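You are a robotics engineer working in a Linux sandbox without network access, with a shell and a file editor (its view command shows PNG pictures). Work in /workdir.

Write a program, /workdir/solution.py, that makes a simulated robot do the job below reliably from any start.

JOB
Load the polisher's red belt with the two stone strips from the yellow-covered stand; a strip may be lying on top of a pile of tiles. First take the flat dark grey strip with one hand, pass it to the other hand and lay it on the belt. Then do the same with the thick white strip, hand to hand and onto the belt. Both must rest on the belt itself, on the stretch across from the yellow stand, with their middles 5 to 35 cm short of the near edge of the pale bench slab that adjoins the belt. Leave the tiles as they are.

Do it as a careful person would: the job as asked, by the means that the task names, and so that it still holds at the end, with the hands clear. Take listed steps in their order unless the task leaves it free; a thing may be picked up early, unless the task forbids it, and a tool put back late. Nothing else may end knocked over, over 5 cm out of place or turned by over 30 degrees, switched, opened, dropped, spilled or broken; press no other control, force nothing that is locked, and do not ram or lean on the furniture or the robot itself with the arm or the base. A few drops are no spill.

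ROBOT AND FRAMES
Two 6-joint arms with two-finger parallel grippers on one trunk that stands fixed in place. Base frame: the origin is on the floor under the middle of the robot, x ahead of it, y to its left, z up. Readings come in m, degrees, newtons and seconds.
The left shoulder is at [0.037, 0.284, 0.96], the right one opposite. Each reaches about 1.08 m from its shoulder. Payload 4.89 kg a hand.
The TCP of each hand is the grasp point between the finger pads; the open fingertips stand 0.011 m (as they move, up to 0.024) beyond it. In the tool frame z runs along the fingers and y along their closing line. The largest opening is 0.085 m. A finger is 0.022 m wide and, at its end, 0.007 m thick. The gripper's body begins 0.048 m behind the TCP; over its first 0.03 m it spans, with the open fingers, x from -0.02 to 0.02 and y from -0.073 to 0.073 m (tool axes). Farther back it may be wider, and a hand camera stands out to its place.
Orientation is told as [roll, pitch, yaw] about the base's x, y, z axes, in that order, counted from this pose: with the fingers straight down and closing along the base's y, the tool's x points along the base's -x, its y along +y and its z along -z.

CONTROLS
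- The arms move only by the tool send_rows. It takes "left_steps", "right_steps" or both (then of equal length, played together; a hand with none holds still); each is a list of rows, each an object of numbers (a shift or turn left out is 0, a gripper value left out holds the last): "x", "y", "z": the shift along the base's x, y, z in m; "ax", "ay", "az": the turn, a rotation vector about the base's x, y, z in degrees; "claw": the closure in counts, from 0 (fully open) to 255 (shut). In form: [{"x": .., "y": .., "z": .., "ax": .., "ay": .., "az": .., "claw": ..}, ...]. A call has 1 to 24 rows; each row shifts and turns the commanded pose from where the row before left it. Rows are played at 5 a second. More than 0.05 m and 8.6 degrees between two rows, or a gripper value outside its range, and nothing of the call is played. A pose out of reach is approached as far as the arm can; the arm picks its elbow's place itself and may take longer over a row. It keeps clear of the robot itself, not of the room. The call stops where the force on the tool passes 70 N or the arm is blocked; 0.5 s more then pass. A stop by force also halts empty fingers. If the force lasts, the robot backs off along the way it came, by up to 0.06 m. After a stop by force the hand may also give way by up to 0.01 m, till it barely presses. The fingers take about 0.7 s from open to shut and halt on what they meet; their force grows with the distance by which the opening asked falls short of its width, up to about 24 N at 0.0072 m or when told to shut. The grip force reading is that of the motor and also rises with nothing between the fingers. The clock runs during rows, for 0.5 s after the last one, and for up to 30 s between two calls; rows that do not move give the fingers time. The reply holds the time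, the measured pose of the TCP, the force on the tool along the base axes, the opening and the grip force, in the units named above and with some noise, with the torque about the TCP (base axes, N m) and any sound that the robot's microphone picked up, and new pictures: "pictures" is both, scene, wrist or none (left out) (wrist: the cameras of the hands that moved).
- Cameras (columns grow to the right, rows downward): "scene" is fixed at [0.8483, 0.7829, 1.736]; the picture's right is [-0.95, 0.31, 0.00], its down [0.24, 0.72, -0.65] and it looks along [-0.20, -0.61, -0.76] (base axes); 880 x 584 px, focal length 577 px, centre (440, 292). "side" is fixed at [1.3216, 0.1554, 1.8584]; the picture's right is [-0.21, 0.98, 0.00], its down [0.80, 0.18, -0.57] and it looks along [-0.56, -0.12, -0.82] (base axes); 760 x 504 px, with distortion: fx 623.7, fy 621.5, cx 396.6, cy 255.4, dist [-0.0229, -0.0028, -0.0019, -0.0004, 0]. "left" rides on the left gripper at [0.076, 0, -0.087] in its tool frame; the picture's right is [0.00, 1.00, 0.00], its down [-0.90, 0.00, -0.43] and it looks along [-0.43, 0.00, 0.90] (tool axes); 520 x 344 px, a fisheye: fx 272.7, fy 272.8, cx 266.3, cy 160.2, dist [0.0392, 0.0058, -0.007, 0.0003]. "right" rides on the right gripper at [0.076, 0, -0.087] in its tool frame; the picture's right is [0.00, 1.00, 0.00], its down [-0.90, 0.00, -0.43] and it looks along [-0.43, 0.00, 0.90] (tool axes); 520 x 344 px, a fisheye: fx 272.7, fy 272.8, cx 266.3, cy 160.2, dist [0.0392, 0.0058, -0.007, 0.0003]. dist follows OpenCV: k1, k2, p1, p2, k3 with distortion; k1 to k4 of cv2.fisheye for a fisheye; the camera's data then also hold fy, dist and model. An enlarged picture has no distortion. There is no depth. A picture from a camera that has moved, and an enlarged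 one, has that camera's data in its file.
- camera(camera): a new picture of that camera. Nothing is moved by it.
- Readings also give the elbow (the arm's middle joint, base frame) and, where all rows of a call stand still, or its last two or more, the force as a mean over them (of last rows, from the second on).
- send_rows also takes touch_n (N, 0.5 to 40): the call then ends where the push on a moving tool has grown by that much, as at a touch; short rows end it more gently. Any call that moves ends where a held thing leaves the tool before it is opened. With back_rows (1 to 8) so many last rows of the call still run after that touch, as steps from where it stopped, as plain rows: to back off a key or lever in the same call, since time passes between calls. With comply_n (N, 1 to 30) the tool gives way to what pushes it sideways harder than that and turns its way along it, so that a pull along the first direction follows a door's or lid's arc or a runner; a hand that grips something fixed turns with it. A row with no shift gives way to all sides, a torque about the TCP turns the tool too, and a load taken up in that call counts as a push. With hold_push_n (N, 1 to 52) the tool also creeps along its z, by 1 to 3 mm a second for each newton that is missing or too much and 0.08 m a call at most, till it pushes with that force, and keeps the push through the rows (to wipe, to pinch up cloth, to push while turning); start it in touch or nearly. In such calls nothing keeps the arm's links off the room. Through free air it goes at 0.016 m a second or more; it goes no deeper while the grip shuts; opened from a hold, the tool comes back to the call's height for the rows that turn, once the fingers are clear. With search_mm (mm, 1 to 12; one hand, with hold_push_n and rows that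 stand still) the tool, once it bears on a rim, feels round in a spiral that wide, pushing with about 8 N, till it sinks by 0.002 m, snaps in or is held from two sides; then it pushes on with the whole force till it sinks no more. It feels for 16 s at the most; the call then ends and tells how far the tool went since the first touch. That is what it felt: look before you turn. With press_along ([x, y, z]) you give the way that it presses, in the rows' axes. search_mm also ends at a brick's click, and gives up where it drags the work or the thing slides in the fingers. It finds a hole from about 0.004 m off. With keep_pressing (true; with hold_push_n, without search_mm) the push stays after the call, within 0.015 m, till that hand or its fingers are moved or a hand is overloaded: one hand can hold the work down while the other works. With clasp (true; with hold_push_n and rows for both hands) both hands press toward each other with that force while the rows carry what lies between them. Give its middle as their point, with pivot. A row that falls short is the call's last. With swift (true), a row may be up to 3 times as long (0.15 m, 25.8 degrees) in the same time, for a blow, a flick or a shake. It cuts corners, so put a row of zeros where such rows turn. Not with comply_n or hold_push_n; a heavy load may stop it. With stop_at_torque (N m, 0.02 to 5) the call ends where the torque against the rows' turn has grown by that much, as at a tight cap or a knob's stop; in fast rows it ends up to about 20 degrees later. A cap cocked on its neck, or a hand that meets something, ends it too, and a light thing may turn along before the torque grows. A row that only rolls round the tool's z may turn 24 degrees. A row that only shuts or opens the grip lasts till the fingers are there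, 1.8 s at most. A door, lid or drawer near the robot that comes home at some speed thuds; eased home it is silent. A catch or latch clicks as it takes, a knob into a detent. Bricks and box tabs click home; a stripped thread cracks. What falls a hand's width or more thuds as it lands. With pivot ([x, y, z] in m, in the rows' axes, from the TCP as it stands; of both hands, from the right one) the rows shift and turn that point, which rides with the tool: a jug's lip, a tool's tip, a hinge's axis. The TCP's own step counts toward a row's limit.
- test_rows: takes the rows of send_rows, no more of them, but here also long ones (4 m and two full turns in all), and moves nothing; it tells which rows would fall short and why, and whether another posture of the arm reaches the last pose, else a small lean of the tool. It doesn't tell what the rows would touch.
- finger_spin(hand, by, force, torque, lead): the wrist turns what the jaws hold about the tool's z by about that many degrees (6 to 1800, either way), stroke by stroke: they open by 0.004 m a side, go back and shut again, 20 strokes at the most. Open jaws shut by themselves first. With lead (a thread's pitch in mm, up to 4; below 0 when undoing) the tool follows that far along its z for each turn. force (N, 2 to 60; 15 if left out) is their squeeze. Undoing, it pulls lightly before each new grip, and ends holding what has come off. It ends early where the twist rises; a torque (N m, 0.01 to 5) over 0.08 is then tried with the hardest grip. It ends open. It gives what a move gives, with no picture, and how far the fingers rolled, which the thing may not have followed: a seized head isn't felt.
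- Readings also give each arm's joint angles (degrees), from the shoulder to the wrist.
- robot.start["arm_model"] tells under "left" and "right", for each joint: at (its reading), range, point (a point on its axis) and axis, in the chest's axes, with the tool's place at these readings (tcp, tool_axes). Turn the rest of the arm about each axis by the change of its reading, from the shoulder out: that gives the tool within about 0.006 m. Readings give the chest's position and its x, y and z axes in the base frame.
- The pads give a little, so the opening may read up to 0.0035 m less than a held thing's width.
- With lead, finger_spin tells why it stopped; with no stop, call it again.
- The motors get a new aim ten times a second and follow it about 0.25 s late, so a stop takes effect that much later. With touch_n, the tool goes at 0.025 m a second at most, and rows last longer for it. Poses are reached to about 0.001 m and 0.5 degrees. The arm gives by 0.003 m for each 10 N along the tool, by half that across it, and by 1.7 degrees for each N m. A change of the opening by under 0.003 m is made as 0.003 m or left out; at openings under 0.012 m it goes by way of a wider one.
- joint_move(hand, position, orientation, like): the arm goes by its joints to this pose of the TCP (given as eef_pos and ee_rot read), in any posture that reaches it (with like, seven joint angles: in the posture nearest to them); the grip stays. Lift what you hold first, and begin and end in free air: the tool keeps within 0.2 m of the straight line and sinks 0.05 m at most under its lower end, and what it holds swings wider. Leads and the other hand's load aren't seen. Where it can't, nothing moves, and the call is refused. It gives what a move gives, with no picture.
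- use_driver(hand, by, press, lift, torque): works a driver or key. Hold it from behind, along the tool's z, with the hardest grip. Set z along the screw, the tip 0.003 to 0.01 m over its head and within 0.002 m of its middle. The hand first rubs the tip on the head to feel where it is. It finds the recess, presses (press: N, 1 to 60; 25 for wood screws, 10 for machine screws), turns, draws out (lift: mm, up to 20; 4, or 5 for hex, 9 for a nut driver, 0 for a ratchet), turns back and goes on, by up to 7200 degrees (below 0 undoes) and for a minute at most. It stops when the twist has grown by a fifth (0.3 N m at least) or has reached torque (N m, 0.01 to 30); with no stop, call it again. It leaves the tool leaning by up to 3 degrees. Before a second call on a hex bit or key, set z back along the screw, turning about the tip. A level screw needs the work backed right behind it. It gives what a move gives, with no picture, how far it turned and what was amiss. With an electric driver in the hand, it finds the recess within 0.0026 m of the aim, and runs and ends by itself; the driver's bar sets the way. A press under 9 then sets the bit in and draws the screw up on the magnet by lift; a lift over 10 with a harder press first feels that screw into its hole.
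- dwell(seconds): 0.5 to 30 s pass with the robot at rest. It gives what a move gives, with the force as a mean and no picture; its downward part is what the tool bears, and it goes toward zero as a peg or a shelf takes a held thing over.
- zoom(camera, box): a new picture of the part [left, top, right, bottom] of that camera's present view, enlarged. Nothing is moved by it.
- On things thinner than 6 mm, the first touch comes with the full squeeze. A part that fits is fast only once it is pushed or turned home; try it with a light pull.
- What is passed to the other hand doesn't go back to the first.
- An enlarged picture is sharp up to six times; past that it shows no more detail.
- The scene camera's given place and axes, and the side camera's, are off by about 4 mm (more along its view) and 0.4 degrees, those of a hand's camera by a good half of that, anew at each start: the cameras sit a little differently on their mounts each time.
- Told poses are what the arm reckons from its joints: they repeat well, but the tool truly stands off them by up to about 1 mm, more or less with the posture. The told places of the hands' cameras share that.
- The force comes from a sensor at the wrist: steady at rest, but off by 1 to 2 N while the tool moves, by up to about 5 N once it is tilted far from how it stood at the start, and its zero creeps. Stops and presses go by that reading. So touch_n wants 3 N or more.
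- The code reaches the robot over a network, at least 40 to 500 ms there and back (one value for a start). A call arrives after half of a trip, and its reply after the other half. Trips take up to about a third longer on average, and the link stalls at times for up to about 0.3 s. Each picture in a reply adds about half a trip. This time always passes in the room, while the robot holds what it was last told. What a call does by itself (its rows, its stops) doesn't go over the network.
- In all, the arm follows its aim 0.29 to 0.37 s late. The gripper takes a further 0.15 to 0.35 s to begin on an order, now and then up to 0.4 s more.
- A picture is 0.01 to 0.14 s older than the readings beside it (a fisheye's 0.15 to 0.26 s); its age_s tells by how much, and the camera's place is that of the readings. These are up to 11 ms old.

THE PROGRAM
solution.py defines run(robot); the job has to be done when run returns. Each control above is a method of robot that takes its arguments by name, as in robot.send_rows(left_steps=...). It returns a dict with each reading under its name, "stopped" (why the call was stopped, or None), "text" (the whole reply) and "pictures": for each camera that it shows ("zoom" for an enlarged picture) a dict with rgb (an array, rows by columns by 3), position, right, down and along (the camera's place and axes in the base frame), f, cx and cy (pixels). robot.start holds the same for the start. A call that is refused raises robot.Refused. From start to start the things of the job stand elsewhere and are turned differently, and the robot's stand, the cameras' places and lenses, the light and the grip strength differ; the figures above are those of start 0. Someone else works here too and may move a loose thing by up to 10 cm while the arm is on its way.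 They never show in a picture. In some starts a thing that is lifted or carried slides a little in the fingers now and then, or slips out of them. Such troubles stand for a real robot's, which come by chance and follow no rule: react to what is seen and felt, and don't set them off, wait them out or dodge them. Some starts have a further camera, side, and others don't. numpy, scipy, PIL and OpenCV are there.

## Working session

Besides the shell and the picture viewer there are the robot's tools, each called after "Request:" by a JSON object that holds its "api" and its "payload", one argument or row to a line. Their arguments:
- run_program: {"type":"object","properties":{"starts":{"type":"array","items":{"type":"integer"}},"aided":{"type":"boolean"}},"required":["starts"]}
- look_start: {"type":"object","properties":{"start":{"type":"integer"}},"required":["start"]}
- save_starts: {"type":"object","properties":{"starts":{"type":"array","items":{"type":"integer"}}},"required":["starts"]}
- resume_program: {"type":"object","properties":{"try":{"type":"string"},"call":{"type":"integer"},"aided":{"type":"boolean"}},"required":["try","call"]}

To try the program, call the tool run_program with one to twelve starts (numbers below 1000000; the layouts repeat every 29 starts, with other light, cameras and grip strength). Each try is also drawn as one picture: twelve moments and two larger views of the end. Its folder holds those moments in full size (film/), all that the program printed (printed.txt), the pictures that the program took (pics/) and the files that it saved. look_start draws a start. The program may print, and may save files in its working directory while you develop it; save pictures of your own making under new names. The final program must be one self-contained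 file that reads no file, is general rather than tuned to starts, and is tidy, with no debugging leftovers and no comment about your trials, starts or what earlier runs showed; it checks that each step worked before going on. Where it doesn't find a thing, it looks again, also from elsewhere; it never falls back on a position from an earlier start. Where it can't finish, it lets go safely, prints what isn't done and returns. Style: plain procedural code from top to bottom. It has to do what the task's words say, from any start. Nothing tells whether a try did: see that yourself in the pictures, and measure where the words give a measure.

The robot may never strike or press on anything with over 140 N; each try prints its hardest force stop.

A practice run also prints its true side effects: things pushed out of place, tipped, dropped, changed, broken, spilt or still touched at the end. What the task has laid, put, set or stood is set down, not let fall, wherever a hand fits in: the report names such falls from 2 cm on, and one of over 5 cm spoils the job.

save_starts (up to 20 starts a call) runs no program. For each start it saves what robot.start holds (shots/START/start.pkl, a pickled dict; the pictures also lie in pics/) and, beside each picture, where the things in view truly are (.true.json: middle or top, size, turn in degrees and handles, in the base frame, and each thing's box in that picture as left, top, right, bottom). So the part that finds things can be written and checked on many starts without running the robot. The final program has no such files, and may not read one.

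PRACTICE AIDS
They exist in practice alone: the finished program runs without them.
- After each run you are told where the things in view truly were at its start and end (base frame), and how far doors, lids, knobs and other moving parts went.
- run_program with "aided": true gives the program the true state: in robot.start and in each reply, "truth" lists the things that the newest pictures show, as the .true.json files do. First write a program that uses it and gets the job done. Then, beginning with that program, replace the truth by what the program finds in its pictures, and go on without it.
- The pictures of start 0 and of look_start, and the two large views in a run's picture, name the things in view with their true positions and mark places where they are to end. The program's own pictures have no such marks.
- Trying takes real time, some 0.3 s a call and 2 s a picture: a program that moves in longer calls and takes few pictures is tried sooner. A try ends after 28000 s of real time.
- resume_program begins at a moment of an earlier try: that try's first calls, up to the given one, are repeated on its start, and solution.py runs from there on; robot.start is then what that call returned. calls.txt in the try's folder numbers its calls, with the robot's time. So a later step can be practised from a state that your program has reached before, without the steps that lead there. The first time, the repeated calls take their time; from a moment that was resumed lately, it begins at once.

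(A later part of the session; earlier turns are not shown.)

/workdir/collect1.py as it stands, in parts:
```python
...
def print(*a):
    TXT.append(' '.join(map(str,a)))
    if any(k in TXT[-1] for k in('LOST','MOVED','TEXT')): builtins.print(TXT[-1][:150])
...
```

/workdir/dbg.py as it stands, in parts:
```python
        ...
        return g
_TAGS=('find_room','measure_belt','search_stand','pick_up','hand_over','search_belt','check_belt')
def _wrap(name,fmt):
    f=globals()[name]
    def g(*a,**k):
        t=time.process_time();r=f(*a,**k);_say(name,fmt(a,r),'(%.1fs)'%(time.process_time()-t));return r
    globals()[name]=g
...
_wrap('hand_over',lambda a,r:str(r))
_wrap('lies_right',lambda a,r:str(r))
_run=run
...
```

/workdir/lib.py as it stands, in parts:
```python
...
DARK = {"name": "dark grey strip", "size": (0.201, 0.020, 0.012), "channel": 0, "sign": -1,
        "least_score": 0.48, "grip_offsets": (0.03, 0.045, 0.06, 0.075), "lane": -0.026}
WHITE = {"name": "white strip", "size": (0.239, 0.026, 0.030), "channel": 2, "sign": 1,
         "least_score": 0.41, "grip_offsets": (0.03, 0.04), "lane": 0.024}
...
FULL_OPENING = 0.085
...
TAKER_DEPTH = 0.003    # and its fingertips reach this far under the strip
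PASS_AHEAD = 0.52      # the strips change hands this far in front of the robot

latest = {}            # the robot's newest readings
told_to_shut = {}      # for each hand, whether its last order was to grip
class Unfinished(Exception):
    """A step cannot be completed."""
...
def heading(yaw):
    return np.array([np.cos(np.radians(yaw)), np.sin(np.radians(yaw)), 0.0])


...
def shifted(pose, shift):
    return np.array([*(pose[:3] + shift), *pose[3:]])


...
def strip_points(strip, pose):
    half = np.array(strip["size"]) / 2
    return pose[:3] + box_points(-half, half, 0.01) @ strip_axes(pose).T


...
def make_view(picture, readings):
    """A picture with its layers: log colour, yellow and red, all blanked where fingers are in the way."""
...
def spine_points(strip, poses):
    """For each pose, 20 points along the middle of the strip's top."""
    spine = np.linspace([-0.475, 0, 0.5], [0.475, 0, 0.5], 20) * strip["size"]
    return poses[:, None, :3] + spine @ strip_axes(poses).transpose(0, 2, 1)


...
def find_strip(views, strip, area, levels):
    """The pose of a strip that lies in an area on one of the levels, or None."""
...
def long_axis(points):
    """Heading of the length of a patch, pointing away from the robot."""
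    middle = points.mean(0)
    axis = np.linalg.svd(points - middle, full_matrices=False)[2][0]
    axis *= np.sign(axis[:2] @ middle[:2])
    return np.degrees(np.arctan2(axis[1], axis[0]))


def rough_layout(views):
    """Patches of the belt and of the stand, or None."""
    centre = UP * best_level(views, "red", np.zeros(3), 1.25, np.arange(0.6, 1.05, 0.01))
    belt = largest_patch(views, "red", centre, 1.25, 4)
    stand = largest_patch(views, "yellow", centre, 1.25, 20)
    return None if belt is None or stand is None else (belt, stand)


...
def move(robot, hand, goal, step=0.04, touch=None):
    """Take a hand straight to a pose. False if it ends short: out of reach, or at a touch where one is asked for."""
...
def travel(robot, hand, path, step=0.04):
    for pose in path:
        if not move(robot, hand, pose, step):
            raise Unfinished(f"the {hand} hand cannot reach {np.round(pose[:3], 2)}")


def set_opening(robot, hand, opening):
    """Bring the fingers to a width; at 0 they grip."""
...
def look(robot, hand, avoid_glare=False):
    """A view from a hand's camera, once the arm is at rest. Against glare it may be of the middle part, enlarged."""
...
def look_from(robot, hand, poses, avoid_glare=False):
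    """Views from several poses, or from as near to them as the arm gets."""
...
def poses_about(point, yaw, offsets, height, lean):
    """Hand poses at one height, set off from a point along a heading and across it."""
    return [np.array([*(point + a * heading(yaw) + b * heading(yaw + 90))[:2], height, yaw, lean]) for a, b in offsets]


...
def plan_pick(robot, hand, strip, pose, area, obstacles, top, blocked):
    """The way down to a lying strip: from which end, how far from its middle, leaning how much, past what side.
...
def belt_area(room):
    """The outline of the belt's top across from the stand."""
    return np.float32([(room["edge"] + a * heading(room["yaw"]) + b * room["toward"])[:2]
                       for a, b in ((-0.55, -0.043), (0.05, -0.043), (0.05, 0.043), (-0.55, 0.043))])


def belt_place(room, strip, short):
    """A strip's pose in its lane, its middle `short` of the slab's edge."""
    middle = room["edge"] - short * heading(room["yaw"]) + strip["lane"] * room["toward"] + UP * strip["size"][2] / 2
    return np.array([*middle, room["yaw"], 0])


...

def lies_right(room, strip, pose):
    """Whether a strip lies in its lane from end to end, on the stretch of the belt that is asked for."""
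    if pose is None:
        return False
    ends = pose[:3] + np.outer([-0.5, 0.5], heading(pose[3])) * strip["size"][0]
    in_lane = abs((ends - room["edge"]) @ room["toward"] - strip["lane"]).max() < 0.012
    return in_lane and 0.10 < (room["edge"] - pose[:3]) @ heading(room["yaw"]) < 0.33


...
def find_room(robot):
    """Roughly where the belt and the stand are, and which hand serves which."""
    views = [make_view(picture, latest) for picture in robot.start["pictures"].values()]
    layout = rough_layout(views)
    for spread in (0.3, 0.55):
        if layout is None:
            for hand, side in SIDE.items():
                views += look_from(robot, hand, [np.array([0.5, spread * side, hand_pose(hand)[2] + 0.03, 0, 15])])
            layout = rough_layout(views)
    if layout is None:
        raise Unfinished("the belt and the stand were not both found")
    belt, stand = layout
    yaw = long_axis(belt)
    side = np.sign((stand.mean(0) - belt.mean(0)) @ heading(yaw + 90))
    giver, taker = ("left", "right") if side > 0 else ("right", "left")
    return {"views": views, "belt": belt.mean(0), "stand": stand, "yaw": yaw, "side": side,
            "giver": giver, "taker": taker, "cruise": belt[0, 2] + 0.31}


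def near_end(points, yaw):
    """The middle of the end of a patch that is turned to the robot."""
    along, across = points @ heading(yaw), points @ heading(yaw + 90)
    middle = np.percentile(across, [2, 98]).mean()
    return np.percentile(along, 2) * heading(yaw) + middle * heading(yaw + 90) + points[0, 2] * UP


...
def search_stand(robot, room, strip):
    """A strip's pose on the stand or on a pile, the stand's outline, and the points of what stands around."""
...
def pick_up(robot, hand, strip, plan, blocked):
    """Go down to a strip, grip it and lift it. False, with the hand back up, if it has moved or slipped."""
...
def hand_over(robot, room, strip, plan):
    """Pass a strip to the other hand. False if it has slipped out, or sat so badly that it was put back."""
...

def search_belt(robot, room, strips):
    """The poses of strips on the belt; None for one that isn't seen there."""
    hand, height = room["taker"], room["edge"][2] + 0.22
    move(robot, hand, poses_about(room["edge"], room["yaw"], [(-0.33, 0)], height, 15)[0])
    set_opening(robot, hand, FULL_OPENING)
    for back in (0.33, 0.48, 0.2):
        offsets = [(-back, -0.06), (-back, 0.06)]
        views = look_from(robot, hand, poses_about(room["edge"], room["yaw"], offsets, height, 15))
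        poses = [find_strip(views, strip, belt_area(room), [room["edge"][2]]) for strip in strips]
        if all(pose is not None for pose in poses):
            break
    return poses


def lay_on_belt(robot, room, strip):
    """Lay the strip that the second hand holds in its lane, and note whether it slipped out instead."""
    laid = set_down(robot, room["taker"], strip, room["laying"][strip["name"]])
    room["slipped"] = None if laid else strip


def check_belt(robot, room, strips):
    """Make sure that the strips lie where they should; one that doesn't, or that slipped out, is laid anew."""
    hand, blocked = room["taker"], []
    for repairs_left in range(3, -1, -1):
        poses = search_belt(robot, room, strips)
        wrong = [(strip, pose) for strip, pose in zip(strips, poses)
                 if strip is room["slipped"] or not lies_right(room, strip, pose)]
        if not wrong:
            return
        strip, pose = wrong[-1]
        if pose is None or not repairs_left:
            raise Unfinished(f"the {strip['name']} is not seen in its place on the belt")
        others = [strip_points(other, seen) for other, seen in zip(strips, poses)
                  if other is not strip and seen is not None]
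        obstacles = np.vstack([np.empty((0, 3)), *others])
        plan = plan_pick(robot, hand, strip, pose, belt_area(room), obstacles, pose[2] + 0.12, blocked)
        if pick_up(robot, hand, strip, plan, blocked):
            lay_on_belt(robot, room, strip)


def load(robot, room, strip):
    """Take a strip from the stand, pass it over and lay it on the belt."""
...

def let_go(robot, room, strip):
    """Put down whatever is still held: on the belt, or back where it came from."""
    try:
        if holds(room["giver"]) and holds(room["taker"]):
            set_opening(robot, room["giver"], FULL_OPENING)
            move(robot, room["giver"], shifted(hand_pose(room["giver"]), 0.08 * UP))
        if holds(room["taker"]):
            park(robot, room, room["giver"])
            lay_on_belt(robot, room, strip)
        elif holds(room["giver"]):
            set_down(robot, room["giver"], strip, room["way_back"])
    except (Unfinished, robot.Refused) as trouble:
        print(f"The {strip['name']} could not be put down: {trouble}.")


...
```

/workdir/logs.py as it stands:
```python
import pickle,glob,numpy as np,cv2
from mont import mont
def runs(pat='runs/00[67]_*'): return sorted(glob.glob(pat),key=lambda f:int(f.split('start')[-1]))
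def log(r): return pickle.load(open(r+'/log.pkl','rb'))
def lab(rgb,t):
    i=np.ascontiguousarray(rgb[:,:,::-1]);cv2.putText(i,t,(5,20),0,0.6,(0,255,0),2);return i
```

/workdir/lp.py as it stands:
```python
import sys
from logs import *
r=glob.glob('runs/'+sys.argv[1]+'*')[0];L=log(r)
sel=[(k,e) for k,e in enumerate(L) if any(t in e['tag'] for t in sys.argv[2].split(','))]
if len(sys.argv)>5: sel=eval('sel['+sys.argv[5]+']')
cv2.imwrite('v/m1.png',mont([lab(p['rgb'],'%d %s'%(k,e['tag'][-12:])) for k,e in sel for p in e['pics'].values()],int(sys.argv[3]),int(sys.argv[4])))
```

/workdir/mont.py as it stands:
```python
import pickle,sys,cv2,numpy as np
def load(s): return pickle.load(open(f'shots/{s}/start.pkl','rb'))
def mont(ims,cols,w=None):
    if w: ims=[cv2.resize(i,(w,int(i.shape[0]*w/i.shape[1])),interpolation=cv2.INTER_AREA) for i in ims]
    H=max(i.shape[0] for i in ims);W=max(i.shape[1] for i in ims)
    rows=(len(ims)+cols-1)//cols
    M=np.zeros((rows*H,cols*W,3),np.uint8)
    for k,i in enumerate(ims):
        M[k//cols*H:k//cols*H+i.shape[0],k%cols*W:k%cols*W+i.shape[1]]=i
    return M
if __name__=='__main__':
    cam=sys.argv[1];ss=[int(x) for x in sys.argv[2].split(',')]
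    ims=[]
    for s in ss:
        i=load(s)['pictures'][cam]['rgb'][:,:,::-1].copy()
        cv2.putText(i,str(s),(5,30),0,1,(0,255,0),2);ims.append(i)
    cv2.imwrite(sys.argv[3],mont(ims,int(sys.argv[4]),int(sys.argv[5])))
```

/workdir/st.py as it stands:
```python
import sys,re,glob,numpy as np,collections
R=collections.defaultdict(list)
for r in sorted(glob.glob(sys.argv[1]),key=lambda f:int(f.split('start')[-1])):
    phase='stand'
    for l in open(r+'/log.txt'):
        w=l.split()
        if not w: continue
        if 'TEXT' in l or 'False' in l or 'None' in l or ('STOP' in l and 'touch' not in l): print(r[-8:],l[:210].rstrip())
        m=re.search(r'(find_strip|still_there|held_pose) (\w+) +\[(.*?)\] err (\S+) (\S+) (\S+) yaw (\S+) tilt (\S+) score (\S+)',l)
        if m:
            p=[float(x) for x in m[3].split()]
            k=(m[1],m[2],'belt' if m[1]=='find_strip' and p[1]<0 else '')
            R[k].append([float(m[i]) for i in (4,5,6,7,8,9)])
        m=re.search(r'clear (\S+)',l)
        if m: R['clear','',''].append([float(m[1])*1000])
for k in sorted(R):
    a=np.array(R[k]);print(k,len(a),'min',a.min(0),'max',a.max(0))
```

```bash
cd /workdir && grep -v 'set_opening.*0.085 ->' runs/033_start61/log.txt | cut -c1-175 | sed -n 1,95p; python st.py 'runs/033_start64'| head -5
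```

```text
   4.7 update_stand near [0.693 0.475 0.82 ] n 640 (0.0s)
  15.3 measure_belt edge [ 1.08  -0.416  0.824] yaw -0.1 (0.2s)
  15.3 plan_laying [ 0.84  -0.442  0.847 -0.108 18.   ] (0.0s)
  15.3 plan_laying [ 0.84  -0.392  0.847 -0.108 18.   ] (0.0s)
  30.7 update_stand near [0.688 0.482 0.808] n 746 (0.2s)
  30.7 find_strip dark  [ 0.752  0.378  0.808 50.5    0.   ] err 0.4 3.9 2.0 yaw 0.5 tilt 0 score 0.67 (3.2s)
  30.7 find_strip white [0.918 0.417 0.984 0.    0.   ] err -1.4 2.3 -0.0 yaw 0.0 tilt 0 score 0.49 (3.1s)
  30.7 plan_pick off 0.030 lean 18 grip [ 0.733  0.355  0.828 50.5   18.   ] shift [-0.02  0.02] clear 0.018 (3.1s)
  45.7 set_opening left 0.045 -> 0.0453 0.0 at [ 0.712  0.376  1.131 50.839 17.7  ] (0.0s)
  60.2 still_there dark  [ 0.749  0.372  0.808 50.     0.   ] err -5.6 2.8 2.0 yaw 0.0 tilt 0 score 0.72 (0.0s)
  61.6   STOP send_rows stopped in row 24 (left hand): touch [('left', [0.73, 0.3496, 0.8239], [-0.5, -1.2, 0.0])]
  70.7 set_opening left 0.000 -> 0.0201 24.8 at [ 0.73   0.35   0.827 49.939 17.8  ] (0.0s)
  70.7 grip_lying planned [ 0.73   0.35   0.828 50.    18.   ] (0.0s)
  70.7   STOP send_rows stopped in row 4 (left hand): the held thing left the tool [('left', [0.7299, 0.3497, 0.8897], [-0.3, -0.6, -1.7])]
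  70.7   TEXT send_rows stopped in row 4 (left hand): the held thing left the tool; the commanded pose is now the measured one
  79.8 pick_up False (0.1s)
  98.0 update_stand near [0.685 0.485 0.808] n 722 (0.2s)
  98.0 find_strip dark  [ 0.747  0.373  0.807 55.5    0.   ] err 0.2 3.8 1.0 yaw -0.5 tilt 0 score 0.67 (3.1s)
  98.0 find_strip white [0.916 0.417 0.985 0.    0.   ] err -3.0 2.4 1.0 yaw 0.0 tilt 0 score 0.48 (3.3s)
  98.0 plan_pick off 0.030 lean 18 grip [ 0.73   0.349  0.827 55.5   18.   ] shift [-0.02  0.02] clear 0.025 (3.3s)
 113.5 set_opening left 0.045 -> 0.045 0.0 at [ 0.71   0.369  1.13  55.439 17.8  ] (0.0s)
 128.0 still_there dark  [ 0.745  0.371  0.807 55.     0.   ] err -2.8 3.7 1.0 yaw -1.0 tilt 0 score 0.72 (0.0s)
 129.4   STOP send_rows stopped in row 24 (left hand): touch [('left', [0.728, 0.3465, 0.8239], [-0.3, -1.3, 0.0])]
 138.4 set_opening left 0.000 -> 0.0201 25.1 at [ 0.728  0.346  0.827 54.993 18.   ] (0.0s)
 138.4 grip_lying planned [ 0.728  0.346  0.827 55.    18.   ] (0.0s)
 144.8 pick_up True (0.1s)
 157.1 held_pose dark  [  0.52   -0.006   1.079 -90.     -1.   ] err 4.1 -1.0 -4.9 yaw 0.0 tilt 6 score 0.61 (0.1s)
 162.4 set_opening right 0.045 -> 0.0453 0.1 at [ 0.52  -0.06   1.162 90.033 19.1  ] (0.0s)
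 168.7 set_opening right 0.000 -> 0.0201 24.6 at [ 0.52  -0.036  1.096 90.    18.9  ] (0.0s)
 170.9 set_opening left 0.045 -> 0.0453 0.0 at [  0.52    0.03    1.111 -89.839  17.7  ] (0.0s)
 176.2 hand_over True (0.2s)
 182.1   STOP send_rows stopped in row 17 (right hand): touch [('right', [0.8407, -0.4416, 0.8561], [-1.2, 0.4, 0.5])]
 188.4 set_opening right 0.030 -> 0.0304 0.1 at [ 0.841 -0.442  0.856 -0.169 18.   ] (0.0s)
 201.0 find_strip dark  [ 0.878 -0.443  0.83   0.     0.   ] err 3.7 -2.3 -6.0 yaw 0.0 tilt 0 score 0.79 (0.2s)
 201.0 lies_right True (0.0s)
 220.0 update_stand near [0.686 0.483 0.804] n 768 (0.1s)
 220.0 find_strip white [0.916 0.417 0.984 0.    0.   ] err -2.8 1.8 -0.0 yaw 0.0 tilt 0 score 0.49 (3.1s)
 220.0 plan_pick off 0.030 lean 18 grip [ 0.886  0.417  0.995  0.    18.   ] shift [0. 0.] clear 0.025 (0.8s)
 229.9 set_opening left 0.051 -> 0.0512 0.2 at [ 0.886  0.418  1.13   0.069 17.9  ] (0.0s)
 235.1 still_there white [ 0.918  0.418  0.984 -0.5    0.   ] err -0.8 2.8 -0.0 yaw -0.5 tilt 0 score 0.68 (0.0s)
 242.2   STOP send_rows stopped in row 7 (left hand): touch [('left', [0.8883, 0.4176, 0.9916], [-0.9, -0.1, 1.7])]
 247.5 set_opening left 0.000 -> 0.026 25.0 at [ 0.888  0.417  0.995 -0.537 18.3  ] (0.0s)
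 247.5 grip_lying planned [ 0.888  0.418  0.995 -0.5   18.   ] (0.0s)
 251.6 pick_up True (0.1s)
 263.9 held_pose white [  0.52    0.      1.085 -90.     -3.5  ] err -1.0 0.0 -1.1 yaw 0.0 tilt 4 score 0.62 (0.1s)
 268.8 set_opening right 0.051 -> 0.0508 0.0 at [ 0.52  -0.056  1.156 90.3   21.5  ] (0.0s)
 274.7 set_opening right 0.000 -> 0.026 25.3 at [ 0.52  -0.031  1.091 89.7   21.5  ] (0.0s)
 277.0 set_opening left 0.051 -> 0.0515 0.0 at [  0.52    0.03    1.101 -89.931  18.2  ] (0.0s)
 282.4 hand_over True (0.2s)
 289.0   STOP send_rows stopped in row 17 (right hand): touch [('right', [0.8402, -0.3914, 0.8557], [-1.8, 0.5, 0.2])]
 296.3 set_opening right 0.036 -> 0.0357 0.0 at [ 0.84  -0.392  0.855 -0.274 18.3  ] (0.0s)
 309.2 find_strip dark  [  0.943  -0.428   0.83  180.      0.   ] err -3.8 2.1 -6.0 yaw 0.0 tilt 0 score 0.77 (0.2s)
 309.2 find_strip white [ 0.873 -0.393  0.839 -0.5    0.   ] err 3.2 -1.8 -6.0 yaw -0.5 tilt 0 score 0.85 (0.2s)
 309.2 lies_right False (0.0s)
 309.2 lies_right True (0.0s)
 309.2 plan_pick off 0.045 lean 18 grip [ 0.898 -0.428  0.85   0.    18.   ] shift [0. 0.] clear 0.002 (1.4s)
 321.8 set_opening right 0.045 -> 0.0453 0.1 at [ 0.898 -0.428  0.95   0.161 17.7  ] (0.0s)
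 326.4 still_there dark  [  0.944  -0.427   0.83  360.5     0.   ] err 4.8 -1.2 -6.0 yaw 0.5 tilt 0 score 0.83 (0.0s)
 327.8   STOP send_rows stopped in row 12 (right hand): touch [('right', [0.8988, -0.4273, 0.8836], [-1.0, 0.7, 0.2])]
 330.8 grip_lying planned [  0.899  -0.428   0.85  360.5    18.   ] (0.0s)
 334.3 pick_up False (0.1s)
 344.1 find_strip dark  [  0.943  -0.428   0.83  180.      0.   ] err -3.8 2.1 -6.0 yaw 0.0 tilt 0 score 0.77 (0.2s)
 344.1 find_strip white [ 0.873 -0.393  0.839 -0.5    0.   ] err 3.2 -1.8 -6.0 yaw -0.5 tilt 0 score 0.85 (0.2s)
 344.1 lies_right False (0.0s)
 344.1 lies_right True (0.0s)
 344.1 plan_pick off 0.075 lean 18 grip [ 0.868 -0.428  0.85  -0.    18.   ] shift [0. 0.] clear 0.002 (1.5s)
 363.1 set_opening right 0.045 -> 0.0453 0.1 at [ 0.867 -0.429  0.949  0.161 17.7  ] (0.0s)
 367.7 still_there dark  [  0.943  -0.427   0.83  360.5     0.   ] err 3.8 -1.2 -6.0 yaw 0.5 tilt 0 score 0.82 (0.0s)
 369.1   STOP send_rows stopped in row 12 (right hand): touch [('right', [0.8671, -0.4277, 0.8836], [-0.8, 0.7, 0.8])]
 372.1 grip_lying planned [  0.868  -0.428   0.85  360.5    18.   ] (0.0s)
 375.6 pick_up False (0.1s)
 385.2 find_strip dark  [  0.942  -0.428   0.83  180.      0.   ] err -3.3 2.3 -6.0 yaw 0.0 tilt 0 score 0.77 (0.2s)
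 385.2 find_strip white [ 0.873 -0.393  0.839 -0.5    0.   ] err 3.2 -1.8 -6.0 yaw -0.5 tilt 0 score 0.85 (0.2s)
 385.2 lies_right False (0.0s)
 385.2 lies_right True (0.0s)
 385.2 plan_pick off 0.045 lean 18 grip [ 0.897 -0.428  0.85  -0.    18.   ] shift [0. 0.] clear 0.002 (1.7s)
 421.3 set_opening right 0.045 -> 0.0453 0.2 at [ 0.898 -0.428  0.95  -0.1   18.3  ] (0.0s)
 425.9 still_there dark  [  0.944  -0.427   0.83  360.5     0.   ] err 5.3 -1.4 -6.0 yaw 0.5 tilt 0 score 0.83 (0.0s)
 427.3   STOP send_rows stopped in row 12 (right hand): touch [('right', [0.8995, -0.4274, 0.8836], [-0.9, 0.4, 0.5])]
 430.4 grip_lying planned [  0.899  -0.428   0.85  360.5    18.   ] (0.0s)
 433.9 pick_up False (0.1s)
 443.8 find_strip dark  [  0.943  -0.428   0.83  180.      0.   ] err -4.2 2.3 -6.0 yaw 0.0 tilt 0 score 0.77 (0.2s)
 443.8 find_strip white [ 0.873 -0.393  0.839 -0.5    0.   ] err 3.2 -1.8 -6.0 yaw -0.5 tilt 0 score 0.86 (0.2s)
 443.8 lies_right False (0.0s)
 443.8 lies_right True (0.0s)
_start64   80.2 pick_up False (0.1s)
('clear', '', '') 3 min [20.] max [25.]
('find_strip', 'dark', '') 2 min [-1.8  -0.8  -1.   -0.5   0.    0.71] max [-0.6  -0.7   1.    0.    0.    0.72]
('find_strip', 'dark', 'belt') 2 min [ 1.8  -0.6  -2.   -0.5   0.    0.77] max [ 2.3   0.3  -2.   -0.5   0.    0.79]
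('find_strip', 'white', '') 3 min [-1.1  -2.1  -1.   -0.5   0.    0.51] max [ 1.3   1.5  -0.    0.    0.    0.52]
```

```bash
cd /workdir && cat faults.py; python - <<'EOF'
import pickle,numpy as np
from lib import *
for s in (100,101,102,103,104,105,106):
    S=pickle.load(open('shots/%d/start.pkl'%s,'rb'))
    belt,stand=rough_layout([make_view(p,S) for p in S['pictures'].values()])
    y=long_axis(belt);u=belt@heading(y);T=[t for t in json.load(open('shots/%d/pics/000_scene.true.json'%s))] if 0 else None
    print(s,round(y),np.percentile(u,[0,2,98]).round(3),belt[0,2].round(3),(near_end(stand,y)@heading(y)).round(3))
EOF
```

```text
# ---- FAULT INJECTION, PRACTICE ONLY
_FAULTS={(0.4977, 0.2589, 1.194): 'white_slip', (0.5036, 0.246, 1.1527): 'white_slip', (0.4975, 0.2593, 1.1956): 'taker_slip_white', (0.5065, 0.2405, 1.1831): 'taker_slip_dark', (0.5328, 0.1745, 1.155): 'taker_slip_white', (0.4548, 0.1351, 1.1988): 'misplace_white', (0.5421, 0.1463, 1.1355): 'misplace_dark', (0.5191, 0.211, 1.2136): 'bad_hold_dark', (0.5267, 0.192, 1.1693): 'bad_hold_white', (0.4968, 0.2596, 1.1346): 'fail_giver', (0.4993, 0.2551, 1.2161): 'fail_both', (0.515, 0.2211, 1.1472): 'fail_taker'}
_F=[None]
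def _fire(name):
    if _F[0]==name:
        _F[0]=None;_say('FAULT',name);return True
def _drop(robot,hand):
    set_opening(robot,hand,latest[hand+'_opening']+0.006);set_opening(robot,hand,0)
_gl=grip_lying
def grip_lying(robot,hand,strip,grip,blocked):
    if _fire('bad_hold_'+strip['name'].split()[0]): grip=shifted(grip,0.035*heading(grip[3]))
    _gl(robot,hand,strip,grip,blocked)
    if strip is WHITE and holds(hand):
        for n,h in(('white_slip',0.035),('white_slip_hi',0.06)):
            if _fire(n): move(robot,hand,shifted(hand_pose(hand),h*UP));_drop(robot,hand)
_sd=set_down
def set_down(robot,hand,strip,path):
    n=strip['name'].split()[0]
    if hand=='right' and _fire('taker_slip_'+n):
        travel(robot,hand,path[:-1],0.03);_drop(robot,hand)
    if hand=='right' and _fire('misplace_'+n):
        path=[p+([0.02,0.012,0,10,0] if n=='dark' else [-0.15,0,0,4,0]) for p in path]
    return _sd(robot,hand,strip,path)
_so=set_opening
def set_opening(robot,hand,opening):
    _so(robot,hand,opening)
    if hand=='right' and holds('left') and not holds('right') and _fire('fail_giver'): raise Unfinished('fault')
    if holds('left') and holds('right') and _fire('fail_both'): raise Unfinished('fault')
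    if holds('right') and not holds('left') and _fire('fail_taker'): raise Unfinished('fault')
_run2=run
def run(robot):
    k=min(_FAULTS,key=lambda k:np.linalg.norm(np.array(k)-robot.start['left_eef_pos']))
    _F[0]=_FAULTS[k];print('practice fault:',_F[0]);_run2(robot)
100 0 [0.29  0.315 1.15 ] 0.83 0.65
101 0 [0.28 0.3  1.15] 0.83 0.66
102 0 [0.339 0.349 1.089] 0.82 0.71
103 45 [0.214 0.249 1.02 ] 0.83 0.621
104 0 [0.331 0.351 1.181] 0.82 0.699
105 0 [0.291 0.311 1.052] 0.82 0.649
106 0 [0.366 0.378 1.107] 0.83 0.654
```

```bash
cd /workdir && python lp.py 033_start61 measure_belt,search_belt 4 480 "0:8"
```

```text
(no output)
```

View /workdir/v/m1.png

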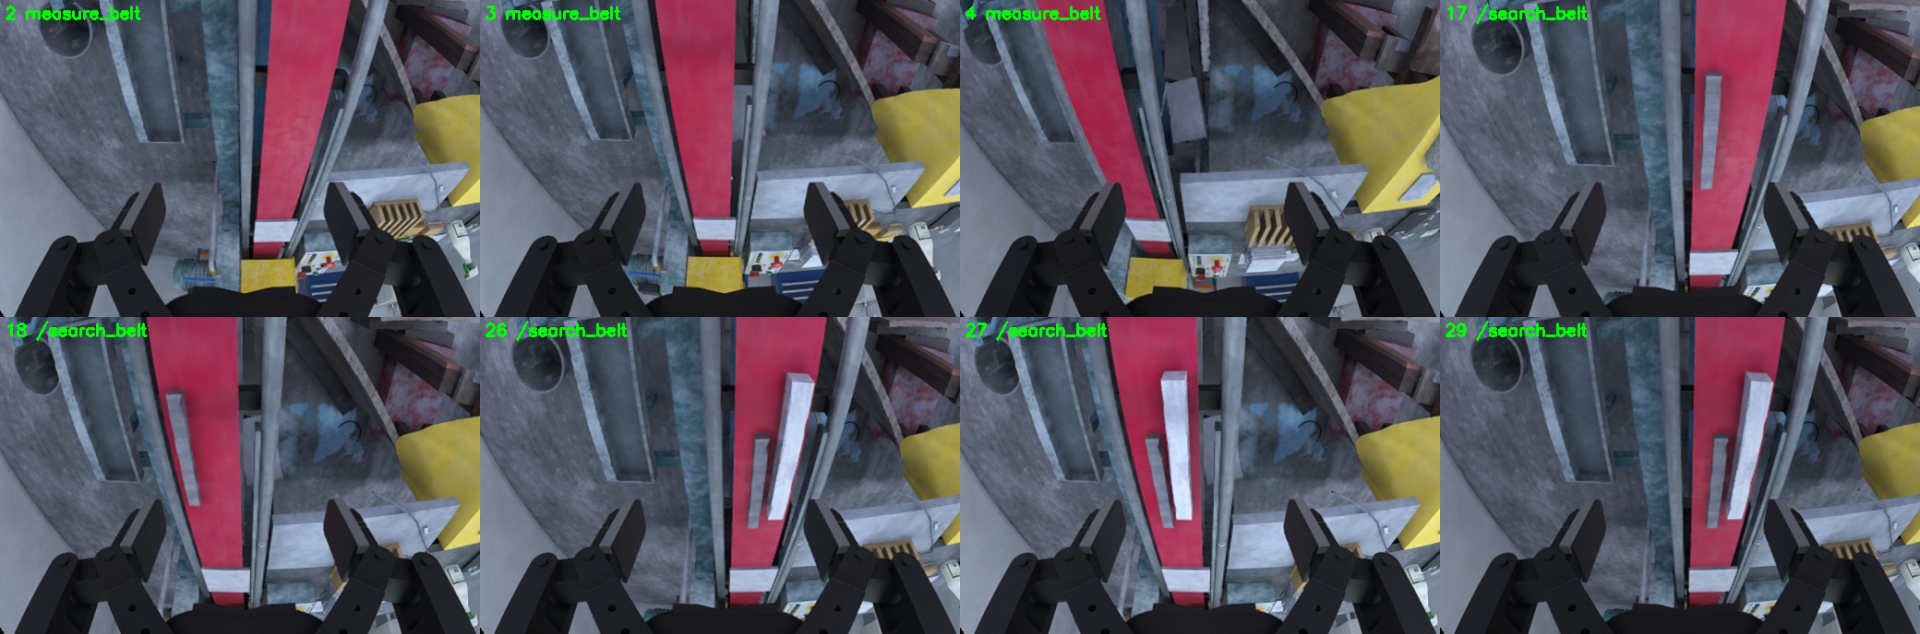

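```bash
cd /workdir && python - <<'EOF'
def sub(f,a,b):
    s=open(f).read();assert s.count(a)==1,(f,a,s.count(a));open(f,'w').write(s.replace(a,b))
def between(f,a,b,new):
    s=open(f).read();i=s.index(a);j=s.index(b,i) if b else len(s);open(f,'w').write(s[:i]+new+s[j:])
sub('src/a_head.py','''PASS_AHEAD = 0.52      # the strips change hands this far in front of the robot
''','''PASS_AHEAD = 0.52      # the strips change hands this far in front of the robot
WAIT_BACK = 0.33       # while its lane isn't free, the white strip waits this far back on the belt
''')
sub('src/e_plan.py','((-0.55, -0.043), (0.05, -0.043), (0.05, 0.043), (-0.55, 0.043))','((-0.68, -0.043), (0.05, -0.043), (0.05, 0.043), (-0.68, 0.043))')
sub('src/e_plan.py','''    """The outline of the belt's top across from the stand."""''','''    """The outline of the belt's top up to the slab."""''')
between('src/e_plan.py','def lies_right(',None,'''def short_of_slab(room, pose):
    return (room["edge"] - pose[:3]) @ heading(room["yaw"])


def lies_along(room, strip, pose, lane, margin):
    """Whether a strip is on the stretch of the belt that is asked for, with both ends within a margin of a lane."""
    if pose is None or strip is room["slipped"]:
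        return False
    ends = pose[:3] + np.outer([-0.5, 0.5], heading(pose[3])) * strip["size"][0]
    return abs((ends - room["edge"]) @ room["toward"] - lane).max() < margin and 0.09 < short_of_slab(room, pose) < 0.33


def leaves_room(room, dark):
    """Whether the dark strip, in this pose, is in its own lane and so leaves the other one free."""
    return lies_along(room, DARK, dark, DARK["lane"], 0.012)


def strip_to_mend(room, poses):
    """The strip that has to be laid anew next; None if the job, as far as it has gone, is in order."""
    if len(poses) == 1:
        return None if leaves_room(room, poses[0]) else DARK
    dark, white = poses
    if lies_along(room, DARK, dark, 0, 0.045) and lies_along(room, WHITE, white, 0, 0.045):
        gaps = cKDTree(strip_points(DARK, dark)[:, :2]).query(spine_points(WHITE, white[None])[0, :, :2])[0]
        if gaps.min() > WHITE["size"][1] / 2 - 0.002:
            return None
    white_waits = white is not None and short_of_slab(room, white) > 0.45
    return DARK if white_waits and not leaves_room(room, dark) else WHITE
''')
between('src/f_job.py','def search_belt(','def let_go(','''def search_belt(robot, room, strips):
    """The poses of strips on the belt; None for one that isn't seen there."""
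    hand, height = room["taker"], room["edge"][2] + 0.22
    move(robot, hand, poses_about(room["edge"], room["yaw"], [(-0.33, 0)], height, 15)[0])
    set_opening(robot, hand, FULL_OPENING)
    poses = [None] * len(strips)
    for back in (0.33, 0.6, 0.2, 0.46):
        offsets = [(-back, -0.06), (-back, 0.06)]
        views = look_from(robot, hand, poses_about(room["edge"], room["yaw"], offsets, height, 15))
        poses = [find_strip(views, strip, belt_area(room), [room["edge"][2]]) if pose is None else pose
                 for strip, pose in zip(strips, poses)]
        if all(pose is not None for pose in poses):
            break
    return poses


def lay_on_belt(robot, room, strip):
    """Lay the second hand's strip in its lane, or back from there if that isn't free; note if it slipped instead."""
    path = room["laying"][strip["name"]]
    if strip is WHITE and not leaves_room(room, room["dark"]):
        path = [shifted(pose, -WAIT_BACK * heading(room["yaw"])) for pose in path]
    room["slipped"] = None if set_down(robot, room["taker"], strip, path) else strip


def check_belt(robot, room, strips):
    """Make sure that the strips lie where they should; one that doesn't, or that slipped out, is laid anew."""
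    hand, blocked = room["taker"], []
    for repairs_left in range(5, -1, -1):
        poses = search_belt(robot, room, strips)
        room["dark"] = poses[0]
        strip = strip_to_mend(room, poses)
        if strip is None:
            return
        pose = poses.pop(strips.index(strip))
        if pose is None or not repairs_left:
            raise Unfinished(f"the {strip['name']} is not seen in its place on the belt")
        other = WHITE if strip is DARK else DARK
        obstacles = np.vstack([np.empty((0, 3)), *(strip_points(other, seen) for seen in poses if seen is not None)])
        plan = plan_pick(robot, hand, strip, pose, belt_area(room), obstacles, pose[2] + 0.12, blocked)
        if pick_up(robot, hand, strip, plan, blocked):
            lay_on_belt(robot, room, strip)


def load(robot, room, strip):
    """Take a strip from the stand, pass it over and lay it on the belt."""
    blocked = []
    for _ in range(6):
        pose, area, obstacles = search_stand(robot, room, strip)
        plan = plan_pick(robot, room["giver"], strip, pose, area, obstacles, room["cruise"], blocked)
        room["way_back"] = plan["path"]
        if pick_up(robot, room["giver"], strip, plan, blocked) and hand_over(robot, room, strip, plan):
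            break
    else:
        raise Unfinished(f"the {strip['name']} could not be picked up")
    if strip is WHITE:
        travel(robot, room["taker"], room["laying"][strip["name"]][:1], 0.03)
        room["dark"] = still_there(look(robot, room["taker"]), DARK, room["dark"])
    lay_on_belt(robot, room, strip)


''')
sub('src/f_job.py','''"giver": giver, "taker": taker, "cruise": belt[0, 2] + 0.31}''','''"giver": giver, "taker": taker, "cruise": belt[0, 2] + 0.31, "slipped": None}''')
sub('dbg.py',"_wrap('lies_right',lambda a,r:str(r))","_wrap('strip_to_mend',lambda a,r:str(r and r['name']))")
sub('dbg.py',"'check_belt')","'check_belt','load')")
EOF
sh dev.sh; awk 'length>120' lib.py
cat > faults2.py <<'EOF'

# ---- FAULT INJECTION, PRACTICE ONLY: the dark strip is laid off its place while the program believes it in its lane
_CASES=[[0.03,0.045,0,0,0],[-0.09,0.03,0,0,0],[0.0,0.025,0,12,0],[0.07,0.0,0,0,0],None,'blind']
_C={'n':0}
_sd=set_down
def set_down(robot,hand,strip,path):
    if hand=='right' and strip is DARK and _C['n']==0:
        _C['n']=1
        if _C['case']: path=[p+(_C['case'] if _C['case']!='blind' else [0.04,0.04,0,0,0]) for p in path]
    return _sd(robot,hand,strip,path)
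_cb=check_belt
def check_belt(robot,room,strips):
    if len(strips)==1 and _C['case']:
        search_belt(robot,room,strips);room['dark']=belt_place(room,DARK,0.21);return
    _cb(robot,room,strips)
_st=still_there
def still_there(view,strip,pose):
    if _C['case']=='blind' and _C['n']==1 and strip is DARK: _C['n']=2;return pose
    return _st(view,strip,pose)
_run2=run
def run(robot):
    keys=[(0.4977, 0.2589, 1.194), (0.5036, 0.246, 1.1527), (0.4975, 0.2593, 1.1956), (0.5065, 0.2405, 1.1831), (0.5328, 0.1745, 1.155), (0.4548, 0.1351, 1.1988)]
    k=int(np.argmin([np.linalg.norm(np.array(k)-robot.start['left_eef_pos']) for k in keys]))
    _C['case']=_CASES[k];print('practice fault:',_C['case']);_run2(robot)
EOF
cat faults2.py >> solution.py; grep -n "tag" logs.py t9.py | head -3; python -c "
import pickle
for s in (1,2,5,6,7,8,9,10):
    try: print(s,pickle.load(open('shots/%d/start.pkl'%s,'rb'))['left_eef_pos'])
    except Exception as e: print(s,e)"
```

```text
t9.py:9:def groups(L,tag,n):
t9.py:12:        if e['tag'].endswith(tag):
1 [0.4977, 0.2589, 1.194]
2 [0.5036, 0.246, 1.1527]
5 [0.4975, 0.2593, 1.1956]
6 [0.5065, 0.2405, 1.1831]
7 [0.5328, 0.1745, 1.155]
8 [0.4548, 0.1351, 1.1988]
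9 [0.5421, 0.1463, 1.1355]
10 [0.5191, 0.211, 1.2136]
```

Request:
{"api": "run_program", "payload": {
  "starts": [1,2,5,6,7,8],
  "aided": true
}}

```text
start 1: the program ran to its end; ended at 350 s after 199 calls; force stops 0; side effects: none; picture: runs/034_start1/film.png
truly, at the start (base frame, m): broken stone strip middle [0.684, 0.414, 0.806], turned -99.0 degrees; start of the belt top [0.8, -0.406, 0.83], turned -90.0 degrees; stone strip middle [0.869, 0.415, 0.984], turned 0.0 degrees
truly, at the end (base frame, m): broken stone strip middle [0.817, -0.439, 0.836], turned 0.0 degrees; start of the belt top [0.8, -0.406, 0.83], turned -90.0 degrees; stone strip middle [0.816, -0.39, 0.845], turned 180.0 degrees
truly, parts that move: far guide roller turns from 0 (shut) to 360 (open) degrees: 0 at the start, 0 to 0 on the way, 0 at the end; near guide roller turns from 0 (shut) to 360 (open) degrees: 0 at the start, 0 to 0 on the way, 0 at the end; tail drum turns from 0 (shut) to 360 (open) degrees: 0 at the start, 0 to 0 on the way, 0 at the end
practice fault: [0.03, 0.045, 0, 0, 0]
Both strips lie on the belt.

start 2: the program ran to its end; ended at 347 s after 199 calls; force stops 0; side effects: none; picture: runs/034_start2/film.png
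truly, at the start (base frame, m): broken stone strip middle [0.727, 0.395, 0.806], turned 65.0 degrees; start of the belt top [0.85, -0.406, 0.83], turned -90.0 degrees; stone strip middle [0.919, 0.415, 0.984], turned 0.0 degrees
truly, at the end (base frame, m): broken stone strip middle [0.87, -0.443, 0.836], turned 180.0 degrees; start of the belt top [0.85, -0.406, 0.83], turned -90.0 degrees; stone strip middle [0.869, -0.393, 0.845], turned 180.0 degrees
truly, parts that move: far guide roller turns from 0 (shut) to 360 (open) degrees: 0 at the start, 0 to 0 on the way, 0 at the end; tail drum turns from 0 (shut) to 360 (open) degrees: 0 at the start, 0 to 0 on the way, 0 at the end; near guide roller turns from 0 (shut) to 360 (open) degrees: 0 at the start, 0 to 0 on the way, 0 at the end
practice fault: [-0.09, 0.03, 0, 0, 0]
Both strips lie on the belt.

start 5: the program ran to its end; ended at 339 s after 213 calls; force stops 0; side effects: none; picture: runs/034_start5/film.png
truly, at the start (base frame, m): broken stone strip middle [0.671, 0.383, 0.806], turned -92.0 degrees; start of the belt top [0.8, -0.406, 0.83], turned -90.0 degrees; stone strip middle [0.869, 0.415, 0.984], turned 0.0 degrees
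truly, at the end (base frame, m): broken stone strip middle [0.822, -0.44, 0.836], turned 0.0 degrees; start of the belt top [0.8, -0.406, 0.83], turned -90.0 degrees; stone strip middle [0.822, -0.391, 0.845], turned 180.0 degrees
truly, parts that move: far guide roller turns from 0 (shut) to 360 (open) degrees: 0 at the start, 0 to 0 on the way, 0 at the end; near guide roller turns from 0 (shut) to 360 (open) degrees: 0 at the start, 0 to 0 on the way, 0 at the end; tail drum turns from 0 (shut) to 360 (open) degrees: 0 at the start, 0 to 0 on the way, 0 at the end
practice fault: [0.0, 0.025, 0, 12, 0]
Both strips lie on the belt.

start 6: the program ran to its end; ended at 379 s after 202 calls; force stops 0; side effects: none; picture: runs/034_start6/film.png
truly, at the start (base frame, m): broken stone strip middle [0.688, 0.448, 0.806], turned 87.0 degrees; start of the belt top [0.8, -0.406, 0.83], turned -90.0 degrees; stone strip middle [0.869, 0.415, 0.984], turned 0.0 degrees
truly, at the end (base frame, m): broken stone strip middle [0.901, -0.442, 0.836], turned 180.0 degrees; start of the belt top [0.8, -0.406, 0.83], turned -90.0 degrees; stone strip middle [0.821, -0.392, 0.845], turned 180.0 degrees
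truly, parts that move: tail drum turns from 0 (shut) to 360 (open) degrees: 0 at the start, 0 to 0 on the way, 0 at the end; near guide roller turns from 0 (shut) to 360 (open) degrees: 0 at the start, 0 to 0 on the way, 0 at the end; far guide roller turns from 0 (shut) to 360 (open) degrees: 0 at the start, 0 to 0 on the way, 0 at the end
practice fault: [0.07, 0.0, 0, 0, 0]
Both strips lie on the belt.

start 7: the program ran to its end; ended at 369 s after 195 calls; force stops 0; side effects: none; picture: runs/034_start7/film.png
truly, at the start (base frame, m): broken stone strip middle [0.68, 0.344, 0.806], turned -83.0 degrees; start of the belt top [0.8, -0.456, 0.83], turned -90.0 degrees; stone strip middle [0.869, 0.365, 0.984], turned 0.0 degrees; raw tile middle [0.868, 0.372, 0.964], turned -85.0 degrees; raw tile middle [0.877, 0.37, 0.954], turned -87.0 degrees; raw tile middle [0.873, 0.372, 0.944], turned -88.0 degrees
truly, at the end (base frame, m): broken stone strip middle [0.827, -0.489, 0.836], turned 0.0 degrees; start of the belt top [0.8, -0.456, 0.83], turned -90.0 degrees; stone strip middle [0.82, -0.44, 0.845], turned -180.0 degrees
truly, parts that move: far guide roller turns from 0 (shut) to 360 (open) degrees: 0 at the start, 0 to 0 on the way, 0 at the end; near guide roller turns from 0 (shut) to 360 (open) degrees: 0 at the start, 0 to 0 on the way, 0 at the end; tail drum turns from 0 (shut) to 360 (open) degrees: 0 at the start, 0 to 0 on the way, 0 at the end
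practice fault: None
Both strips lie on the belt.

start 8: the program ran to its end; ended at 256 s after 147 calls; force stops 0; side effects: none; picture: runs/034_start8/film.png
truly, at the start (base frame, m): broken stone strip middle [0.686, 0.373, 0.806], turned -108.0 degrees; start of the belt top [0.8, -0.456, 0.83], turned -90.0 degrees; stone strip middle [0.869, 0.365, 0.984], turned 0.0 degrees
truly, at the end (base frame, m): broken stone strip middle [0.862, -0.452, 0.836], turned -1.0 degrees; start of the belt top [0.8, -0.456, 0.83], turned -90.0 degrees; stone strip middle [0.825, -0.409, 0.842], turned 180.0 degrees; tail drum middle [0.365, -0.456, 0.652], turned to 0.0 degrees (shut 0.0, open 360.0)
truly, parts that move: far guide roller turns from 0 (shut) to 360 (open) degrees: 0 at the start, 0 to 0 on the way, 0 at the end; near guide roller turns from 0 (shut) to 360 (open) degrees: 0 at the start, 0 to 0 on the way, 0 at the end; tail drum turns from 0 (shut) to 360 (open) degrees: 0 at the start, 0 to 0 on the way, 0 at the end
practice fault: blind
Stopped: the white strip is not seen in its place on the belt. Not done, or not checked: laying the white strip on the belt.
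```

```bash
cd /workdir && for s in 1 7 8; do echo == $s; grep -v 'set_opening\|plan_\|grip_lying\|update_stand' runs/034_start$s/log.txt | cut -c1-150 | awk '/hand_over True/{n++} n>=2' | head -32; done; python - <<'EOF'
from logs import *
ims=[]
for s in (7,1,8):
    L=log('runs/034_start%d'%s)
    ims+=[lab(p['rgb'],'%d %s'%(s,e['tag'])) for e in L if e['tag']=='load' for p in e['pics'].values()]
L=log('runs/034_start8');ims+=[lab(p['rgb'],'8 belt') for e in [e for e in L if 'search_belt' in e['tag']][2:3] for p in e['pics'].values()]
cv2.imwrite('v/m1.png',mont(ims,4,480))
EOF
```

```text
== 1
 206.2 hand_over True (0.2s)
 212.1 still_there dark  None score 0.00 (0.0s)
 217.5   STOP send_rows stopped in row 17 (right hand): touch [('right', [0.4592, -0.3891, 0.8558], [0.2, -0.6, 0.7])]
 237.9 find_strip dark  [ 0.848 -0.393  0.834 -0.5    0.   ] err -0.3 0.8 -2.0 yaw -0.5 tilt 0 score 0.75 (0.2s)
 237.9 find_strip white None  (0.2s)
 244.8 find_strip white [ 0.492 -0.388  0.843 -0.5    0.   ] err 3.0 1.3 -2.0 yaw -0.5 tilt 0 score 0.85 (0.2s)
 244.8 strip_to_mend dark grey strip (0.0s)
 256.4 still_there dark  [ 0.849 -0.393  0.834 -0.5    0.   ] err 0.7 0.8 -2.0 yaw -0.5 tilt 0 score 0.82 (0.0s)
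 257.6   STOP send_rows stopped in row 24 (right hand): touch [('right', [0.8193, -0.3926, 0.8536], [-0.6, -0.6, 1.2])]
 269.7 pick_up True (0.1s)
 272.2   STOP send_rows stopped in row 17 (right hand): touch [('right', [0.7885, -0.4391, 0.8569], [0.6, -0.5, -0.7])]
 290.7 find_strip dark  [  0.816  -0.439   0.834 179.5     0.   ] err 0.8 -0.3 -2.0 yaw -0.5 tilt 0 score 0.79 (0.2s)
 290.7 find_strip white None  (0.3s)
 297.6 find_strip white [ 0.492 -0.388  0.843 -0.5    0.   ] err 3.0 1.3 -2.0 yaw -0.5 tilt 0 score 0.86 (0.2s)
 297.6 strip_to_mend white strip (0.0s)
 306.6 still_there white [ 0.492 -0.388  0.843 -0.5    0.   ] err 3.0 1.3 -2.0 yaw -0.5 tilt 0 score 0.84 (0.0s)
 313.6   STOP send_rows stopped in row 5 (right hand): touch [('right', [0.462, -0.3881, 0.8528], [0.9, -0.5, 0.3])]
 322.3 pick_up True (0.1s)
 326.6   STOP send_rows stopped in row 17 (right hand): touch [('right', [0.7891, -0.3895, 0.8557], [0.7, -0.8, -3.8])]
 346.0 find_strip dark  [ 0.816 -0.439  0.834 -0.5    0.   ] err -0.5 -0.3 -2.0 yaw -0.5 tilt 0 score 0.78 (0.2s)
 346.0 find_strip white [  0.816  -0.389   0.843 179.5     0.   ] err -0.4 -0.8 -2.0 yaw -0.5 tilt 0 score 0.85 (0.2s)
 346.0 strip_to_mend None (0.0s)
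== 7
 278.0 hand_over True (0.2s)
 284.3 still_there dark  None score 0.17 (0.0s)
 289.3   STOP send_rows stopped in row 17 (right hand): touch [('right', [0.4647, -0.4397, 0.8561], [-0.8, 0.5, 2.3])]
 309.5 find_strip dark  [ 0.827 -0.489  0.832  0.5    0.   ] err -0.1 0.4 -4.0 yaw 0.5 tilt 0 score 0.78 (0.2s)
 309.5 find_strip white None  (0.2s)
 316.8 find_strip white [ 0.496 -0.439  0.841  0.     0.   ] err 2.4 -0.1 -4.0 yaw 0.0 tilt 0 score 0.83 (0.2s)
 316.8 strip_to_mend white strip (0.0s)
 326.4 still_there white [ 0.499 -0.439  0.841  0.     0.   ] err 5.4 -0.2 -4.0 yaw 0.0 tilt 0 score 0.83 (0.0s)
 333.4   STOP send_rows stopped in row 5 (right hand): touch [('right', [0.4697, -0.4398, 0.853], [-1.1, 0.0, 1.6])]
 342.5 pick_up True (0.1s)
 347.0   STOP send_rows stopped in row 17 (right hand): touch [('right', [0.7951, -0.4398, 0.8562], [-4.3, 0.5, 3.8])]
 366.1 find_strip dark  [ 0.827 -0.49   0.832  0.5    0.   ] err -0.1 -0.6 -4.0 yaw 0.5 tilt 0 score 0.76 (0.2s)
 366.1 find_strip white [ 0.82  -0.439  0.841  0.5    0.   ] err 0.4 0.9 -4.0 yaw 0.5 tilt 0 score 0.83 (0.2s)
 366.1 strip_to_mend None (0.0s)
== 8
 208.7 hand_over True (0.2s)
 217.4   STOP send_rows stopped in row 14 (right hand): touch [('right', [0.7918, -0.4411, 0.8676], [-0.5, 0.2, 0.4])]
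 235.4 find_strip dark  [ 0.864 -0.454  0.832 -1.     0.   ] err 2.3 -1.5 -4.0 yaw 0.0 tilt 0 score 0.77 (0.2s)
 235.4 find_strip white None  (0.2s)
 242.2 find_strip white None  (0.2s)
 249.3 find_strip white None  (0.2s)
 255.9 find_strip white None  (0.2s)
 255.9 strip_to_mend white strip (0.0s)
```

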